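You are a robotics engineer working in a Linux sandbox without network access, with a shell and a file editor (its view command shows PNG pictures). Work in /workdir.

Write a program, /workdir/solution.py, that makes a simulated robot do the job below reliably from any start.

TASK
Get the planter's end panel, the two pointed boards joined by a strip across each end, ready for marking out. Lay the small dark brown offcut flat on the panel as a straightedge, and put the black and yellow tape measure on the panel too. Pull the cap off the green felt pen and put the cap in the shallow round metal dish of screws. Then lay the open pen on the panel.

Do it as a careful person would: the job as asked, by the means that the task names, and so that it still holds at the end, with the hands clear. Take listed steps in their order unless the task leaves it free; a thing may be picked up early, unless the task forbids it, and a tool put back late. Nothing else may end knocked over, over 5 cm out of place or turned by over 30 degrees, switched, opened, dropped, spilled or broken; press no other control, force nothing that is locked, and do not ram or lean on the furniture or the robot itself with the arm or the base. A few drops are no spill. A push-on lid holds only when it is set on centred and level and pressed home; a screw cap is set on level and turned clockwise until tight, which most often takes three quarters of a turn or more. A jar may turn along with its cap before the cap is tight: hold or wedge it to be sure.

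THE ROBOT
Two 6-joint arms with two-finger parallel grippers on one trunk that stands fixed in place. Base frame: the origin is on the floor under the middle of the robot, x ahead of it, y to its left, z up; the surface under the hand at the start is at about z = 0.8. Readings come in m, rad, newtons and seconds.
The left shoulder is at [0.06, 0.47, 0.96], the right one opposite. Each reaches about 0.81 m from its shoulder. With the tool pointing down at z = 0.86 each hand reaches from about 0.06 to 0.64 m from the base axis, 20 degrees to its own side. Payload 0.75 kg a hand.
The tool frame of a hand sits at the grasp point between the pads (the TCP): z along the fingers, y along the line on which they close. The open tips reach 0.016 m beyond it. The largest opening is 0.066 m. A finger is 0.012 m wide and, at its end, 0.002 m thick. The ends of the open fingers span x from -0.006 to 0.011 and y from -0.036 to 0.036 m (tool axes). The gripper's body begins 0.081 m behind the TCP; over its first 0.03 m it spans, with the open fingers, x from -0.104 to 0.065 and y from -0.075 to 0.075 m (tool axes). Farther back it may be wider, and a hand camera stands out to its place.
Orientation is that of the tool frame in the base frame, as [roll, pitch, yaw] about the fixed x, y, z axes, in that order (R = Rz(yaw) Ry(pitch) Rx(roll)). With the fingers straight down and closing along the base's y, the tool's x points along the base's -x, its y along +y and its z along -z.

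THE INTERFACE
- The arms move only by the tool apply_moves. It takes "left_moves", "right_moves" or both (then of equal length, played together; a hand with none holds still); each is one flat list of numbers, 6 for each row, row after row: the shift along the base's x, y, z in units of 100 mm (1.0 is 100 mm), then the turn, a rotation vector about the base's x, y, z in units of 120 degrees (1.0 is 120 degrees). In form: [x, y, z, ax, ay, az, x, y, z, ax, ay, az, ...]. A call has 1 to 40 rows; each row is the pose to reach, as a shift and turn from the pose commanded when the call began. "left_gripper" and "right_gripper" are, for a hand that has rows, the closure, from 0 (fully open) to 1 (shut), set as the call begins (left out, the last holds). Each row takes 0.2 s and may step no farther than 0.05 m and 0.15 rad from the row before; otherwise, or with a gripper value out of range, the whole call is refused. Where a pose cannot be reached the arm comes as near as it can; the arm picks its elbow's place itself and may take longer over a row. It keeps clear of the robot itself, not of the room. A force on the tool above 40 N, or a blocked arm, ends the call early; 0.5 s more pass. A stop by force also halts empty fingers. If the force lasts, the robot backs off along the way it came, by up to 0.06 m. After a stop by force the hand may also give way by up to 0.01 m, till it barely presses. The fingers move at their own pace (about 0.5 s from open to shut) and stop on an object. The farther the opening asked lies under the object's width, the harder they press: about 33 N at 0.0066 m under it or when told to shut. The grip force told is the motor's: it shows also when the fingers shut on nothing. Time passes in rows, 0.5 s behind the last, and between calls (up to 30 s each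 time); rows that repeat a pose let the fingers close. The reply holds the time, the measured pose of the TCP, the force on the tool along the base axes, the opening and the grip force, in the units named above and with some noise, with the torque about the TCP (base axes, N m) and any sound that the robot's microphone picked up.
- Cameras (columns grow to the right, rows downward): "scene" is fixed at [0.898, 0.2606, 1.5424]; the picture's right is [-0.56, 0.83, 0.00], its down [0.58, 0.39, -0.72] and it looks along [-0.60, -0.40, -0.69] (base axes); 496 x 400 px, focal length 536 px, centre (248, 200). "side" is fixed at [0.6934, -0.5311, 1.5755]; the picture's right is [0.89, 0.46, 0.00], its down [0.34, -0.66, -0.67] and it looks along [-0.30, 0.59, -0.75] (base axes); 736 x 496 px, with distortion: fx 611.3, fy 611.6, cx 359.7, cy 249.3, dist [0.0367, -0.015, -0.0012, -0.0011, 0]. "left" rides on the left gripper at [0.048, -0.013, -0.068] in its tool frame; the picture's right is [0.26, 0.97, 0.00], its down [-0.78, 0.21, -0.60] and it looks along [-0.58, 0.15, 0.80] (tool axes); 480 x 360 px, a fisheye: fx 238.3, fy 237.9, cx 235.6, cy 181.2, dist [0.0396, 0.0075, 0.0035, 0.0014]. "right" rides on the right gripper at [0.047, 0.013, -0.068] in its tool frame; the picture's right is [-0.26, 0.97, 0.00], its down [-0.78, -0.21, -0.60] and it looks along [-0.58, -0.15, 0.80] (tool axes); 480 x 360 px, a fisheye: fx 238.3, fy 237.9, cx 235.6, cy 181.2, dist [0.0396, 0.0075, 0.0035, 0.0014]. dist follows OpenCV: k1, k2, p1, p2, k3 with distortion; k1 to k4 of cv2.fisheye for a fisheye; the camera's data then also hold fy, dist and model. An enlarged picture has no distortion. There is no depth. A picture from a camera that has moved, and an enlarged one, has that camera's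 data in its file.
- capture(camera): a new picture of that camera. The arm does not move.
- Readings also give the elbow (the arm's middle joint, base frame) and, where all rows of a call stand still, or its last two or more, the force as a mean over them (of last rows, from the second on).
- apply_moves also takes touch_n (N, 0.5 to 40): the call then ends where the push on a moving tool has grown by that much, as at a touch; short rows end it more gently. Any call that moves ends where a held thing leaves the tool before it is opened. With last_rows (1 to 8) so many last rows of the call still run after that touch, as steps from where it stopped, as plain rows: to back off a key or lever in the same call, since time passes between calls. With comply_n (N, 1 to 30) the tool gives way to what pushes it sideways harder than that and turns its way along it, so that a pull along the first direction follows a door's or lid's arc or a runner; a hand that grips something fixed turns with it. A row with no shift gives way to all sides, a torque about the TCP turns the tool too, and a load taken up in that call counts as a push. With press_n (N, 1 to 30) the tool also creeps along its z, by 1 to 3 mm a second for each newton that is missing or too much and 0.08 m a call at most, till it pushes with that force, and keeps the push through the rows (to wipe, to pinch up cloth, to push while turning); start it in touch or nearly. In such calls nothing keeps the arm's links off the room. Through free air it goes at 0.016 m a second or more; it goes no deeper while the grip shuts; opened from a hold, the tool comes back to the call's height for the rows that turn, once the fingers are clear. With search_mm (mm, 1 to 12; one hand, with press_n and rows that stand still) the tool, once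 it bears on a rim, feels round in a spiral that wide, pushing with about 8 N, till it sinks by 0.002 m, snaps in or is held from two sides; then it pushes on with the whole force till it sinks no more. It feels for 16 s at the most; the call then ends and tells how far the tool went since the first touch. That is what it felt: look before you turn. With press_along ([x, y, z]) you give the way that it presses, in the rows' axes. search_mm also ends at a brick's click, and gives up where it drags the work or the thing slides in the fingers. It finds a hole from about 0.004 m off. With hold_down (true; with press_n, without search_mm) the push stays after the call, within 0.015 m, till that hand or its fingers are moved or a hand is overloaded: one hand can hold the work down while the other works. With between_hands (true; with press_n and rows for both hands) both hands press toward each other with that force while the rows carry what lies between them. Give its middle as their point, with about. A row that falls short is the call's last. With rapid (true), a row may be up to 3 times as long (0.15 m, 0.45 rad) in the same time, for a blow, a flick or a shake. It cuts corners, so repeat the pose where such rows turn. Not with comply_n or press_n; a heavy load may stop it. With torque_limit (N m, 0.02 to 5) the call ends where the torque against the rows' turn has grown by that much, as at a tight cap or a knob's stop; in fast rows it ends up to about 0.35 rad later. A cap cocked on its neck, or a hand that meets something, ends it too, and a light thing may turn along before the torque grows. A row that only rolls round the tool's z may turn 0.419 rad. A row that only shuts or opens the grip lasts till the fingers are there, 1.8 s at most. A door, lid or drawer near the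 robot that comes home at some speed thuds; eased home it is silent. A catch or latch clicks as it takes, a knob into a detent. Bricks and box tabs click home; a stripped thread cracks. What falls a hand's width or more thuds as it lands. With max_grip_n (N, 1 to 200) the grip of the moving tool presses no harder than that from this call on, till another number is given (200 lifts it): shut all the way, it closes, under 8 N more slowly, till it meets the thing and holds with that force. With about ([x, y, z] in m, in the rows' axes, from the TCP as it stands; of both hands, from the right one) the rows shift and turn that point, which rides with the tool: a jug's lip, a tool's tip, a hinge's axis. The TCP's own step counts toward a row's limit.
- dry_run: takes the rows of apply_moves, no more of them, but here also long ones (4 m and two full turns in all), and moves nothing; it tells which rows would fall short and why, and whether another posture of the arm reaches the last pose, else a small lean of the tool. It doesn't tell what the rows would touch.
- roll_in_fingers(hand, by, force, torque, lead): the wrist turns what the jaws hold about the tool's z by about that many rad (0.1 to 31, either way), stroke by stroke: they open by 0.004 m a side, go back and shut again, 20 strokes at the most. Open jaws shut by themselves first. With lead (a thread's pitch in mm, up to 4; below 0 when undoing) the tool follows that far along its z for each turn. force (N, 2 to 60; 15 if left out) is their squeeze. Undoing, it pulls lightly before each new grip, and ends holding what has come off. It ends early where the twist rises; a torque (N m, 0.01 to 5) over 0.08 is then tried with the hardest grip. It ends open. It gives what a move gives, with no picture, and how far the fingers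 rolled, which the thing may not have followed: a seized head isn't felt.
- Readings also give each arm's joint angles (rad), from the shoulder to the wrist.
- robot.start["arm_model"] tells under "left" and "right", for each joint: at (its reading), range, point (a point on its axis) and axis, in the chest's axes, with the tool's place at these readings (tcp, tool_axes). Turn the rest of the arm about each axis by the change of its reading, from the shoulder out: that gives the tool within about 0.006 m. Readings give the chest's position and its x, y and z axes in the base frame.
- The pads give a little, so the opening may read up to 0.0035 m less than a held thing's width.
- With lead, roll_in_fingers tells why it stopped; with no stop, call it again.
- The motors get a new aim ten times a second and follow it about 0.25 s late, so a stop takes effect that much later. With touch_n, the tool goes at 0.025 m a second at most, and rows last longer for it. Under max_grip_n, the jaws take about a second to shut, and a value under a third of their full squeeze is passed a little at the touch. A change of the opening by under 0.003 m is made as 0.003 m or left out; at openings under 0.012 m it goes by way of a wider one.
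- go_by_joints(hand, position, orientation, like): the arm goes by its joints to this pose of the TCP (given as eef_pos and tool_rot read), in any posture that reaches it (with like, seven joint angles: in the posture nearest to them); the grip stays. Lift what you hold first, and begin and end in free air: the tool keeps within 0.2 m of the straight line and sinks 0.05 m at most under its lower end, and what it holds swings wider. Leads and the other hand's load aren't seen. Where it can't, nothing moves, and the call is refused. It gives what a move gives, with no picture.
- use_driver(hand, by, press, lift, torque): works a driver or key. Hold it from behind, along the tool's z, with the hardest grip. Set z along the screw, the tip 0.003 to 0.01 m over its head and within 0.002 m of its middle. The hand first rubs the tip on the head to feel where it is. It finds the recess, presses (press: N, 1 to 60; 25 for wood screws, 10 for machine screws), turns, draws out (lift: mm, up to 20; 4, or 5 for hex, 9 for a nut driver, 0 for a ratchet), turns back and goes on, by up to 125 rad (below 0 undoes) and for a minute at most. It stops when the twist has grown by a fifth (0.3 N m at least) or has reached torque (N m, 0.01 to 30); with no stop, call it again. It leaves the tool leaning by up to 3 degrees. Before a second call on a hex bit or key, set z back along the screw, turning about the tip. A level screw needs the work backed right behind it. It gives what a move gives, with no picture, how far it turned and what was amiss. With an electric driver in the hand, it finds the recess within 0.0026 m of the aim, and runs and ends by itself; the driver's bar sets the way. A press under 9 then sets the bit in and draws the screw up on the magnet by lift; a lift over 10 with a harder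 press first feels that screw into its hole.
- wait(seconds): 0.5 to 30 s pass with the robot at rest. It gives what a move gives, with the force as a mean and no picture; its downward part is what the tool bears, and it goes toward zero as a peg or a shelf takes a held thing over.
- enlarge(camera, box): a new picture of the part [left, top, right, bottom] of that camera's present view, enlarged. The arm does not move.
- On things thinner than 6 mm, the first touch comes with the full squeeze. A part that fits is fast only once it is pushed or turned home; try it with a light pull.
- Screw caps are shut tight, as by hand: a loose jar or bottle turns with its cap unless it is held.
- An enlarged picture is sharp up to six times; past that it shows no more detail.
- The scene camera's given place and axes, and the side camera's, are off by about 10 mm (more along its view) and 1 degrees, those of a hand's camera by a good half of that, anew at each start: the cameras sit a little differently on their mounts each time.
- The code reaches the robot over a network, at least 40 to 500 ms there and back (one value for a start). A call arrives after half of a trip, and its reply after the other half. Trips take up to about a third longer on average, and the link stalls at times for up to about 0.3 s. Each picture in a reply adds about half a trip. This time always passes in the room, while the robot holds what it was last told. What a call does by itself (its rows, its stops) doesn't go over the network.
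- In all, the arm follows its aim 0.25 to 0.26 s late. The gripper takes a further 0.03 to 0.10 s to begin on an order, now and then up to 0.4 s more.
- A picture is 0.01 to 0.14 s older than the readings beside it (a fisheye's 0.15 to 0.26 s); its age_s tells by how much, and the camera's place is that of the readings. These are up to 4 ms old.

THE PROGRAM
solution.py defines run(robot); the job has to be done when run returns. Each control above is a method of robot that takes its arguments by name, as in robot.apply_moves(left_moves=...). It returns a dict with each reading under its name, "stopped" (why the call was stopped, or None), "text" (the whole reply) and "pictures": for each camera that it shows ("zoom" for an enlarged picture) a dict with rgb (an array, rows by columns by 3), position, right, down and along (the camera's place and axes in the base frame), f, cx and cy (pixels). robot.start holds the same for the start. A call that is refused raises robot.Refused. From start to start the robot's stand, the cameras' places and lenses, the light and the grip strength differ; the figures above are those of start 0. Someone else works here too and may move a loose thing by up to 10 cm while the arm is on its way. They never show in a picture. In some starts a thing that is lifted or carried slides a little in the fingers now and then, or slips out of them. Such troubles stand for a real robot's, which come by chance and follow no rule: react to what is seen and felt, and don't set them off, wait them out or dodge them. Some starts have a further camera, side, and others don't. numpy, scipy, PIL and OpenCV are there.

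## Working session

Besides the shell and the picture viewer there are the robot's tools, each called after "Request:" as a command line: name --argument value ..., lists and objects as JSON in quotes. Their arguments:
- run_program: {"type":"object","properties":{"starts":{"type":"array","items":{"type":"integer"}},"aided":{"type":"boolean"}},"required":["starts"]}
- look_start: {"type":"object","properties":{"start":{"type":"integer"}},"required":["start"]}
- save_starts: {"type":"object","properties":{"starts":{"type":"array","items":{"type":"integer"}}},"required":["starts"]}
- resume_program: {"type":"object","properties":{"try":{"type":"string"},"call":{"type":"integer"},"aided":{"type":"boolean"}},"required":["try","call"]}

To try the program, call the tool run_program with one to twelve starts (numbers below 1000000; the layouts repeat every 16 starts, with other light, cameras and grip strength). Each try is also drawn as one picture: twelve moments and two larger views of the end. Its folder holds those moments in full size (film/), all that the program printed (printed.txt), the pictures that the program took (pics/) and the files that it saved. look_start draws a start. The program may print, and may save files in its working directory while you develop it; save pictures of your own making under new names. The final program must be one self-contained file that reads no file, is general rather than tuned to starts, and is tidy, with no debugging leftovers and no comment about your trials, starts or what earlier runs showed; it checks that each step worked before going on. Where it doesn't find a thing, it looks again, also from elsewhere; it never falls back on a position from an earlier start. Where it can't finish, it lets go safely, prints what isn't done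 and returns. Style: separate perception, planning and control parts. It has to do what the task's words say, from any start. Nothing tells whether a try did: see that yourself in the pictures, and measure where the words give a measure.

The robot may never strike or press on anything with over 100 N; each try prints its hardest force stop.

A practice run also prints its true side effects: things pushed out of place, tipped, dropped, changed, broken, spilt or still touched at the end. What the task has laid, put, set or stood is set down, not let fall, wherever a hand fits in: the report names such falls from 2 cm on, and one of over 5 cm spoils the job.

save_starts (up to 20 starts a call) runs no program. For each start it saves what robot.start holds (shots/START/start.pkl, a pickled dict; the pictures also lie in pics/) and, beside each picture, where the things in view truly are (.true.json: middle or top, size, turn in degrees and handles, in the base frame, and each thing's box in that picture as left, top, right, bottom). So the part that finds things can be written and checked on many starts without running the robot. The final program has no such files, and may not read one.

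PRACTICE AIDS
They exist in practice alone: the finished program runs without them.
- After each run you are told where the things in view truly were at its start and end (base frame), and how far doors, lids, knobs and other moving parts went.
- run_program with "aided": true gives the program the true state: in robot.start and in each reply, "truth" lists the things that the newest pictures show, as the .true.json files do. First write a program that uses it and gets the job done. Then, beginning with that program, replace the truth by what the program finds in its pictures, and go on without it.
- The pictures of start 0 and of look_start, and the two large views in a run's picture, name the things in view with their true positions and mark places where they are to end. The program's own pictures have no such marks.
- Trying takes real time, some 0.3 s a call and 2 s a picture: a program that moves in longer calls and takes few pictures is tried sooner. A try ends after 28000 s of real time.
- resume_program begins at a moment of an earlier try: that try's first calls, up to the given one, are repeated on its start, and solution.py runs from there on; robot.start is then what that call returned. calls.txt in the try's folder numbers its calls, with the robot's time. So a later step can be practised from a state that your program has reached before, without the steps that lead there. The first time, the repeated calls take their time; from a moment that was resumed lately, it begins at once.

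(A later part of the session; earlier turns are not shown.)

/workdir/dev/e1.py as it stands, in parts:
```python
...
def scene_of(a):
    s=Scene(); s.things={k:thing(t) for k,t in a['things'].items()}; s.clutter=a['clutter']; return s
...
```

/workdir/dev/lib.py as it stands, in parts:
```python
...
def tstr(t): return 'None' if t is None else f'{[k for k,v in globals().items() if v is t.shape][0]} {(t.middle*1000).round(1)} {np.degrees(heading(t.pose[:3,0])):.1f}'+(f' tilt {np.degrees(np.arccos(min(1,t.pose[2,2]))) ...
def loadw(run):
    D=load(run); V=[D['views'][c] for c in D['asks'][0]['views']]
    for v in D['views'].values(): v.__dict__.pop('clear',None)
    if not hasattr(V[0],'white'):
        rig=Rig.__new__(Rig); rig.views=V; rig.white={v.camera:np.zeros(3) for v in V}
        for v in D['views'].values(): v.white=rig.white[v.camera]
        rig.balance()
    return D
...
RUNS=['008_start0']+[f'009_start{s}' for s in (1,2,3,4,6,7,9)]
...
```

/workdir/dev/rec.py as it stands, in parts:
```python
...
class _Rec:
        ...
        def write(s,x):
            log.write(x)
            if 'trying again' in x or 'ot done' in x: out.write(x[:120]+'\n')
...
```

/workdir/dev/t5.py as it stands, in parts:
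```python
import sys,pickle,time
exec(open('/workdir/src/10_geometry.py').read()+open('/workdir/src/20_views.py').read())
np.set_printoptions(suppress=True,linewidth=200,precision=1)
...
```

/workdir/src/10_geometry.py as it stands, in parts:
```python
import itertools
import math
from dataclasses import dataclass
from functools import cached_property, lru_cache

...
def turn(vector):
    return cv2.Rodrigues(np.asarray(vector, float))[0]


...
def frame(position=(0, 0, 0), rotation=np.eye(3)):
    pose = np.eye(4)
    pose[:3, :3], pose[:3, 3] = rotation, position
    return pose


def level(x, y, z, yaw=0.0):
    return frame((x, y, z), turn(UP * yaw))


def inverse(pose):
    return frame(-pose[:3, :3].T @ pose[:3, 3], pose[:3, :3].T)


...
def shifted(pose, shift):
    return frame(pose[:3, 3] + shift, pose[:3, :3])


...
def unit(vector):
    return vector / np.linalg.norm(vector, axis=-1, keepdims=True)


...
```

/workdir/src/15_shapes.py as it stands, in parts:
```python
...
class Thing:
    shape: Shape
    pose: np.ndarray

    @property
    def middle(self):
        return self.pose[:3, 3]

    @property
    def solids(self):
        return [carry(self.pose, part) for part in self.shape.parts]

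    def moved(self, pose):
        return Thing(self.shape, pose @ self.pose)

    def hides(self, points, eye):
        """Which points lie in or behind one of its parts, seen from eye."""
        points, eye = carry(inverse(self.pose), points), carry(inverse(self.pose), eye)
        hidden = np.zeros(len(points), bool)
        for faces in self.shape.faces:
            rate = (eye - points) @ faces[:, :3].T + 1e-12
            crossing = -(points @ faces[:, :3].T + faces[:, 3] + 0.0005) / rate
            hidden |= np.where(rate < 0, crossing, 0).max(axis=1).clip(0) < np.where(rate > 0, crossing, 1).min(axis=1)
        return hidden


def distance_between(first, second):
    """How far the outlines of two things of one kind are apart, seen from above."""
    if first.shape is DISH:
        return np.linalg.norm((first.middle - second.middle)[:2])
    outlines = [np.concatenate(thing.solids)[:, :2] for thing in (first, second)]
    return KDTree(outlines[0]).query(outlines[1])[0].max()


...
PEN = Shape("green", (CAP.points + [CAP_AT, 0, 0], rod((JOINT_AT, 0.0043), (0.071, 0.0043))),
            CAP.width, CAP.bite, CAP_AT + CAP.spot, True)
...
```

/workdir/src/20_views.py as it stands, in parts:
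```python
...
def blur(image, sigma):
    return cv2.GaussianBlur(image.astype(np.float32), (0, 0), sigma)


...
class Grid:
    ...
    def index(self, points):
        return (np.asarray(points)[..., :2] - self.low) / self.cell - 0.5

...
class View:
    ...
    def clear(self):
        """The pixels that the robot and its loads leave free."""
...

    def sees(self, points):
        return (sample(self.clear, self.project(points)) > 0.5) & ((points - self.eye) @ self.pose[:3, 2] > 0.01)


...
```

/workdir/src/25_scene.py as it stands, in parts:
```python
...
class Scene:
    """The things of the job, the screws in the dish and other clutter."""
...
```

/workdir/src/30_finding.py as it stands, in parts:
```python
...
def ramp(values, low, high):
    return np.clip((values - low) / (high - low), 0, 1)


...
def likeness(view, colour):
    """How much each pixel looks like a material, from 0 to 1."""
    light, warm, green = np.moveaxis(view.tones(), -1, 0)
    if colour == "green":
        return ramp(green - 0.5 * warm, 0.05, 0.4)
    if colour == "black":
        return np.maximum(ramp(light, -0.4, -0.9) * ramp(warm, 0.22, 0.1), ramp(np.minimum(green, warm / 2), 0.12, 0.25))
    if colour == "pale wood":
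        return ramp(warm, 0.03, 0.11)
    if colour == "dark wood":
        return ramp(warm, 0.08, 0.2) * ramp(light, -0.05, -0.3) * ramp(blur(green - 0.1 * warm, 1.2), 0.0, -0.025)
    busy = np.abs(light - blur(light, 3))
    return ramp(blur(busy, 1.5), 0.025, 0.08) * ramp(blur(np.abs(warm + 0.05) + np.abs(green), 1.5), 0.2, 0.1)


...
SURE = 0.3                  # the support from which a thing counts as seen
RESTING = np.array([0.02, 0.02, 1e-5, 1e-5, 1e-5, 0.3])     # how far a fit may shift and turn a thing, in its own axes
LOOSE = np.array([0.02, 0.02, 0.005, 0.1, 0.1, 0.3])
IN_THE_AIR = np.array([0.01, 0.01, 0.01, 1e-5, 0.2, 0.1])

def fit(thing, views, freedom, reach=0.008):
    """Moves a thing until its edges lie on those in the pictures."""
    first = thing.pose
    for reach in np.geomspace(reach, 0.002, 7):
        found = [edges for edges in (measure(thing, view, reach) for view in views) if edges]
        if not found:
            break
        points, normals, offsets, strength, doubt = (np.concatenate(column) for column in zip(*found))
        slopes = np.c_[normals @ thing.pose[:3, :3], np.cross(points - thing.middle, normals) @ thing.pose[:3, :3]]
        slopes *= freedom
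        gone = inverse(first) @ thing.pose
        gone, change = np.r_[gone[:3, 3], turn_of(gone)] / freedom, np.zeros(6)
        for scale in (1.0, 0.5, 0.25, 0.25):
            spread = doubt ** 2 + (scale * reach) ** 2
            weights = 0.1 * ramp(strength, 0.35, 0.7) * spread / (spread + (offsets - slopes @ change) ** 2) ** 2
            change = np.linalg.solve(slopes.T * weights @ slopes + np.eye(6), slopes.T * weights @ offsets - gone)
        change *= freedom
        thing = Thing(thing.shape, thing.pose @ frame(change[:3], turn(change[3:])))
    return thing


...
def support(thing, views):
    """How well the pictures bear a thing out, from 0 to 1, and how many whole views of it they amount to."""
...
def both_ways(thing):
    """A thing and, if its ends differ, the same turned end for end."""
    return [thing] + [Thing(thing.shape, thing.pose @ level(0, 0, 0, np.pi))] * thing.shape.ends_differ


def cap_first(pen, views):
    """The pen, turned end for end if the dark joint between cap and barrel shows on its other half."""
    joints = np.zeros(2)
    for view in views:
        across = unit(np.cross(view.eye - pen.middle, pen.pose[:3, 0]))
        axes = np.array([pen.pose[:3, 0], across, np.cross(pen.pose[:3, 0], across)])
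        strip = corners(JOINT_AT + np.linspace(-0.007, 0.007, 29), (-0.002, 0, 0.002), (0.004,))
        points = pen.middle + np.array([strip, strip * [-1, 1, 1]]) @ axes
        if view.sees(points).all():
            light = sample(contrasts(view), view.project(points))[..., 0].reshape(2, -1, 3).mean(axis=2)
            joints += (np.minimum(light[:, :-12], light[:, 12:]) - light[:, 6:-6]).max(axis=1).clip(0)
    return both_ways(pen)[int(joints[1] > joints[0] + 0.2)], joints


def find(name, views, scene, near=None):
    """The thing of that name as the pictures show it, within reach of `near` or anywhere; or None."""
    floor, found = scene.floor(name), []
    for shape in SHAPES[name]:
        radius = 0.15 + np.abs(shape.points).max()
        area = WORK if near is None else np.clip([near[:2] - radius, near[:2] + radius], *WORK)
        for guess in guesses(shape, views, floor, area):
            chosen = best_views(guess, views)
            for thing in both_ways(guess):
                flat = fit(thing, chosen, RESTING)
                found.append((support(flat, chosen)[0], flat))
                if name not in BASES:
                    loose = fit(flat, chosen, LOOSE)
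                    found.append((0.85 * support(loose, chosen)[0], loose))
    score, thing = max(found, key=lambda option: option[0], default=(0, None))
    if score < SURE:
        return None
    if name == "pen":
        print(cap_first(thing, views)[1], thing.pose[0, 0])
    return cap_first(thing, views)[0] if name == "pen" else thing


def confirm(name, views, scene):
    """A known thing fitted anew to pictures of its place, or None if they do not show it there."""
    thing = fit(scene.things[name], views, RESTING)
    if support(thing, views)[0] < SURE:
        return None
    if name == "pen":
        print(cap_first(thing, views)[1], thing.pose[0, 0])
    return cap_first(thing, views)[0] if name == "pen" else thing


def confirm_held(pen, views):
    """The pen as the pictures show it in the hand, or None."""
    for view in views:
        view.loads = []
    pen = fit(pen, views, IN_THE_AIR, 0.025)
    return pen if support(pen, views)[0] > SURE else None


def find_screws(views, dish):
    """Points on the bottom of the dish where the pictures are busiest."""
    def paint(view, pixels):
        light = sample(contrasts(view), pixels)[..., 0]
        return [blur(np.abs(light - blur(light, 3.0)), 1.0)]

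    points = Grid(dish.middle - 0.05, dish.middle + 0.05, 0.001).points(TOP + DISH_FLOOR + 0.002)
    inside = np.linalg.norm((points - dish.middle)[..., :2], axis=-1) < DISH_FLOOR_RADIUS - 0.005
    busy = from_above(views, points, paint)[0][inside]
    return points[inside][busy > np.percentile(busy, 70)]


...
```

```bash
cd /workdir && python - <<'E'
p='src/30_finding.py'; s=open(p).read()
s=s.replace('''    busy = np.abs(light - blur(light, 3))
    return ramp(blur(busy, 1.5), 0.025, 0.08) * ramp(blur(np.abs(warm + 0.05) + np.abs(green), 1.5), 0.2, 0.1)
''','''    return 0.8 * ramp(blur(np.abs(warm + 0.05) + np.abs(green), 1.5), 0.3, 0.15)
''')
s=s.replace('''            weights = 0.1 * ramp(strength, 0.35, 0.7) * spread / (spread + (offsets - slopes @ change) ** 2) ** 2
''','''            weights = ramp(strength, 0.35, 0.7) / (1 + (offsets - slopes @ change) ** 2 / spread) ** 2
            weights /= spread + 9 * doubt ** 2
''')
s=s.replace("joints[0] + 0.2)], joints","joints[0] + 0.5)]")
a=s.index("    score, thing = max(found"); b=s.index("def find_screws")
s=s[:a]+'''    score, thing = max(found, key=lambda option: option[0], default=(0, None))
    if score < SURE:
        return None
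    return replace(cap_first(thing, views) if thing.shape is PEN else thing, clarity=score)


def confirm(known, views):
    """A thing fitted anew: unchanged if the pictures show too little of its place, None if it is not there."""
    views = [view for view in views if unit(view.eye - known.middle)[2] > 0.4]
    thing = fit(known, views, RESTING)
    score, shown = support(thing, views)
    if shown < 0.6:
        return known
    if score < np.clip(0.7 * known.clarity, SURE, 0.45):
        return None
    return cap_first(thing, views) if thing.shape is PEN else thing


def confirm_held(held, tool, views):
    """Where the pictures show a thing that may have slid or swung between the fingers, in the tool's axes; or None."""
    views, found = [view.unloaded() for view in views], []
    for swing, slide in itertools.product((0, -0.2, 0.2, -0.4, 0.4), (0, -0.015, 0.015)):
        guess = Thing(held.shape, tool @ frame(rotation=turn([0, swing, 0])) @ held.pose @ level(slide, 0, 0))
        thing = fit(guess, views, HELD)
        score, shown = support(thing, views)
        found.append((score * min(shown, 1) - 0.1 * abs(swing) - 3 * abs(slide), thing))
    score, thing = max(found, key=lambda option: option[0])
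    return thing.moved(inverse(tool)) if score > 1.5 * SURE else None


'''+s[b:]
s=s.replace("IN_THE_AIR = np.array([0.01, 0.01, 0.01, 1e-5, 0.2, 0.1])","HELD = np.array([0.01, 0.003, 0.01, 0.02, 0.2, 0.04])")
s=s.replace('''        thing = Thing(thing.shape, thing.pose @ frame(change[:3], turn(change[3:])))
''','''        thing = replace(thing, pose=thing.pose @ frame(change[:3], turn(change[3:])))
''')
s=s.replace("[Thing(thing.shape, thing.pose @ level(0, 0, 0, np.pi))]","[replace(thing, pose=thing.pose @ level(0, 0, 0, np.pi))]")
open(p,'w').write(s)
p='src/15_shapes.py'; s=open(p).read()
s=s.replace('''    pose: np.ndarray

    @property
    def middle''','''    pose: np.ndarray
    clarity: float = 0.0        # how well the pictures bore it out when it was found

    @property
    def middle''')
open(p,'w').write(s)
p='src/10_geometry.py'; s=open(p).read()
s=s.replace("import itertools\n","import copy\nimport itertools\n").replace("import dataclass\n","import dataclass, replace\n")
open(p,'w').write(s)
p='src/20_views.py'; s=open(p).read()
s=s.replace('''    def sees(self, points):''','''    def unloaded(self):
        """The same view, for looking at what the hands hold."""
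        view = copy.copy(self)
        view.loads = []
        vars(view).pop("clear", None)
        return view

    def sees(self, points):''')
open(p,'w').write(s)
E
cd dev && cat > e3.py <<'E'
from e1 import *
np.set_printoptions(precision=2)
ims=[]
for run in sys.argv[1:] or RUNS:
    D=loadw(run); A=D['asks']; V=[D['views'][c] for c in A[0]['views']]
    sc=Scene()
    for n in ('panel','dish'):
        LOG.clear(); t=sc.things[n]=find(n,V,sc); print(run[-6:],'find',n,tstr(t),sorted(round(float(r[0]),2) for r,x in LOG)[::-1])
    for k,a in enumerate(A):
        V=[D['views'][c] for c in a['views']]
        if a['fn']=='confirm' and len(V)>1 or a['fn']=='find' and k>5:
            out=[]
            for n,t in scene_of(a).things.items():
                if a['fn']=='find' and n==a['args'][0]: continue
                LOG.clear(); confirm(t,V); (s,seen),f=LOG[-1]
                if seen>0.5:
                    LOG.clear(); confirm(Thing(t.shape,shifted(t.pose,(0.025,0.02,0))),V); (s2,seen2),f2=LOG[-1]
                    out.append(f'{n} {s:.2f}/{seen:.1f}@{1000*distance_between(t,f):.0f}({s2:.2f})')
            print(run[-6:],k,a['args'][0],'|',*out)
E
timeout 550 python e3.py 008_start0 009_start1 009_start3 009_start9 
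```

```text
start0 find panel PANEL [521.3 -71.4 800. ] 0.0 [0.55, 0.28, 0.12, 0.12, 0.09, 0.08, 0.08, 0.06]
start0 find dish DISH [481.5 248.6 800. ] 1.3 [0.63, 0.16, 0.05, 0.05]
start0 6 offcut | offcut 0.75/2.0@2(0.04)
start0 8 panel | panel 0.57/1.6@2(0.08) dish 0.68/0.5@4(0.10) tape 0.54/2.0@4(0.05)
start0 9 offcut | panel 0.51/2.9@2(0.09) dish 0.57/2.2@3(0.13) tape 0.65/1.9@4(0.04) pen 0.90/1.2@2(0.00)
start0 10 tape | tape 0.62/2.5@4(0.04)
start0 12 panel | panel 0.56/1.6@2(0.12) dish 0.67/0.5@4(0.14) offcut 0.66/1.1@2(0.10)
start0 13 tape | panel 0.43/2.3@2(0.10) offcut 0.64/1.5@2(0.09)
start0 15 pen | pen 0.89/3.0@3(0.00)
start0 18 dish | dish 0.54/1.5@1(0.11)
start0 19 cap | panel 0.49/0.7@4(0.15) dish 0.62/3.4@3(0.10) offcut 0.81/0.6@4(0.05)
start0 20 panel | panel 0.54/1.9@2(0.13) dish 0.68/0.5@4(0.15) offcut 0.72/2.2@3(0.07) tape 0.55/2.0@4(0.03) cap 0.80/0.5@5(0.00)
start0 21 open pen | panel 0.46/2.9@2(0.12) dish 0.53/1.3@4(0.19) offcut 0.64/2.2@3(0.05) tape 0.68/3.8@5(0.02) cap 0.84/1.0@3(0.00)
start1 find panel PANEL [568.3 -15.5 800. ] 0.0 [0.71, 0.39, 0.28, 0.15, 0.13, 0.09]
start1 find dish DISH [528.6 303.3 800. ] 1.2 [0.58, 0.16, 0.15, 0.13]
start1 6 offcut | dish 0.64/0.5@3(0.39) offcut 0.70/1.7@4(0.04)
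start1 8 panel | panel 0.66/1.7@6(0.18) dish 0.61/1.1@4(0.27) tape 0.71/2.0@4(0.72) pen 0.79/1.2@4(0.50)
start1 9 offcut | panel 0.67/3.2@5(0.20) dish 0.58/2.3@4(0.27) tape 0.72/3.3@4(0.72) pen 0.85/2.2@4(0.44)
start1 10 tape | tape 0.68/2.5@5(0.12)
start1 12 panel | panel 0.64/2.2@4(0.20) dish 0.59/1.1@3(0.36) pen 0.78/1.2@4(0.52) offcut 0.71/2.1@4(0.14)
start1 13 tape | panel 0.54/3.0@4(0.20) offcut 0.66/2.7@4(0.13)
start1 15 pen | pen 0.83/3.0@4(0.03)
start1 18 dish | dish 0.55/1.6@5(0.09)
start1 19 cap | panel 0.68/1.1@5(0.19) dish 0.58/3.9@4(0.11) offcut 0.75/1.5@3(0.18)
start1 20 panel | panel 0.61/2.2@5(0.22) dish 0.60/1.1@3(0.22) offcut 0.65/2.9@3(0.13) tape 0.57/1.8@4(0.56) cap 0.82/1.2@13(0.00)
start1 21 open pen | panel 0.58/3.3@5(0.19) dish 0.54/1.2@1(0.25) offcut 0.64/3.1@4(0.12) tape 0.66/4.0@4(0.66)
start3 find panel PANEL [520.3 -70.7 800. ] -0.1 [0.5, 0.27, 0.12, 0.09, 0.08, 0.07, 0.05, 0.04]
start3 find dish DISH [481.3 248.9 800. ] 0.6 [0.57, 0.15, 0.15, 0.13]
start3 6 offcut | offcut 0.77/1.6@2(0.04)
start3 8 panel | panel 0.51/1.6@1(0.09) dish 0.61/1.0@2(0.15) tape 0.54/1.9@3(0.03) pen 0.88/0.8@1(0.00)
start3 9 offcut | panel 0.49/3.2@2(0.10) dish 0.56/2.3@3(0.18) tape 0.54/1.8@3(0.05) pen 0.81/1.5@1(0.00)
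start3 10 tape | tape 0.67/2.6@2(0.04)
start3 12 panel | panel 0.51/1.8@1(0.09) dish 0.60/1.0@2(0.15) pen 0.90/1.0@1(0.00) offcut 0.62/1.3@3(0.03)
start3 13 tape | panel 0.42/2.6@1(0.10) offcut 0.66/1.9@3(0.03)
start3 15 pen | pen 0.88/3.0@2(0.00)
start3 18 dish | dish 0.56/1.6@1(0.13)
start3 19 cap | panel 0.43/0.6@3(0.13) dish 0.56/2.7@1(0.09) offcut 0.86/0.5@2(0.06)
start3 20 panel | panel 0.52/2.1@1(0.09) dish 0.48/1.0@1(0.17) offcut 0.66/2.6@2(0.08) tape 0.62/1.9@3(0.03) cap 0.59/1.0@6(0.00)
start3 21 open pen | panel 0.45/3.2@2(0.10) dish 0.41/1.7@1(0.16) offcut 0.66/2.5@2(0.03) tape 0.62/3.9@3(0.03) cap 0.63/1.0@6(0.00)
start9 find panel PANEL [521.1 -68.6 800. ] 0.1 [0.45, 0.1, 0.08, 0.07, 0.05, 0.03, 0.02, 0.01]
start9 find dish DISH [481.6 251.4 800. ] 2.6 [0.6, 0.16, 0.08, 0.07]
start9 6 offcut | offcut 0.80/1.9@3(0.06)
start9 8 panel | panel 0.44/1.7@4(0.12) dish 0.64/1.4@2(0.27) tape 0.59/2.0@4(0.24) pen 0.71/1.3@3(0.03)
start9 9 offcut | panel 0.45/3.0@2(0.14) dish 0.56/2.2@2(0.22) tape 0.47/2.1@4(0.08) pen 0.83/2.2@3(0.32)
start9 10 tape | tape 0.67/2.8@3(0.14)
start9 12 panel | panel 0.47/1.9@2(0.15) dish 0.58/1.4@3(0.25) pen 0.74/1.3@3(0.03) offcut 0.69/2.0@3(0.09)
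start9 13 tape | panel 0.40/2.8@3(0.10) pen 0.94/0.9@3(0.00) offcut 0.71/2.5@3(0.08)
start9 15 pen | pen 0.77/3.0@2(0.00)
start9 18 dish | dish 0.55/2.4@3(0.12)
start9 19 cap | panel 0.33/0.8@3(0.11) dish 0.57/3.6@2(0.11) offcut 0.86/0.9@2(0.17)
start9 20 panel | panel 0.46/2.0@3(0.14) dish 0.59/1.3@2(0.27) offcut 0.67/2.6@3(0.11) tape 0.37/1.9@3(0.10) cap 0.74/1.7@4(0.00)
start9 21 open pen | panel 0.44/3.0@3(0.16) dish 0.49/1.4@1(0.13) offcut 0.71/3.1@3(0.07) tape 0.56/3.7@4(0.55) cap 0.58/1.0@5(0.00)
```

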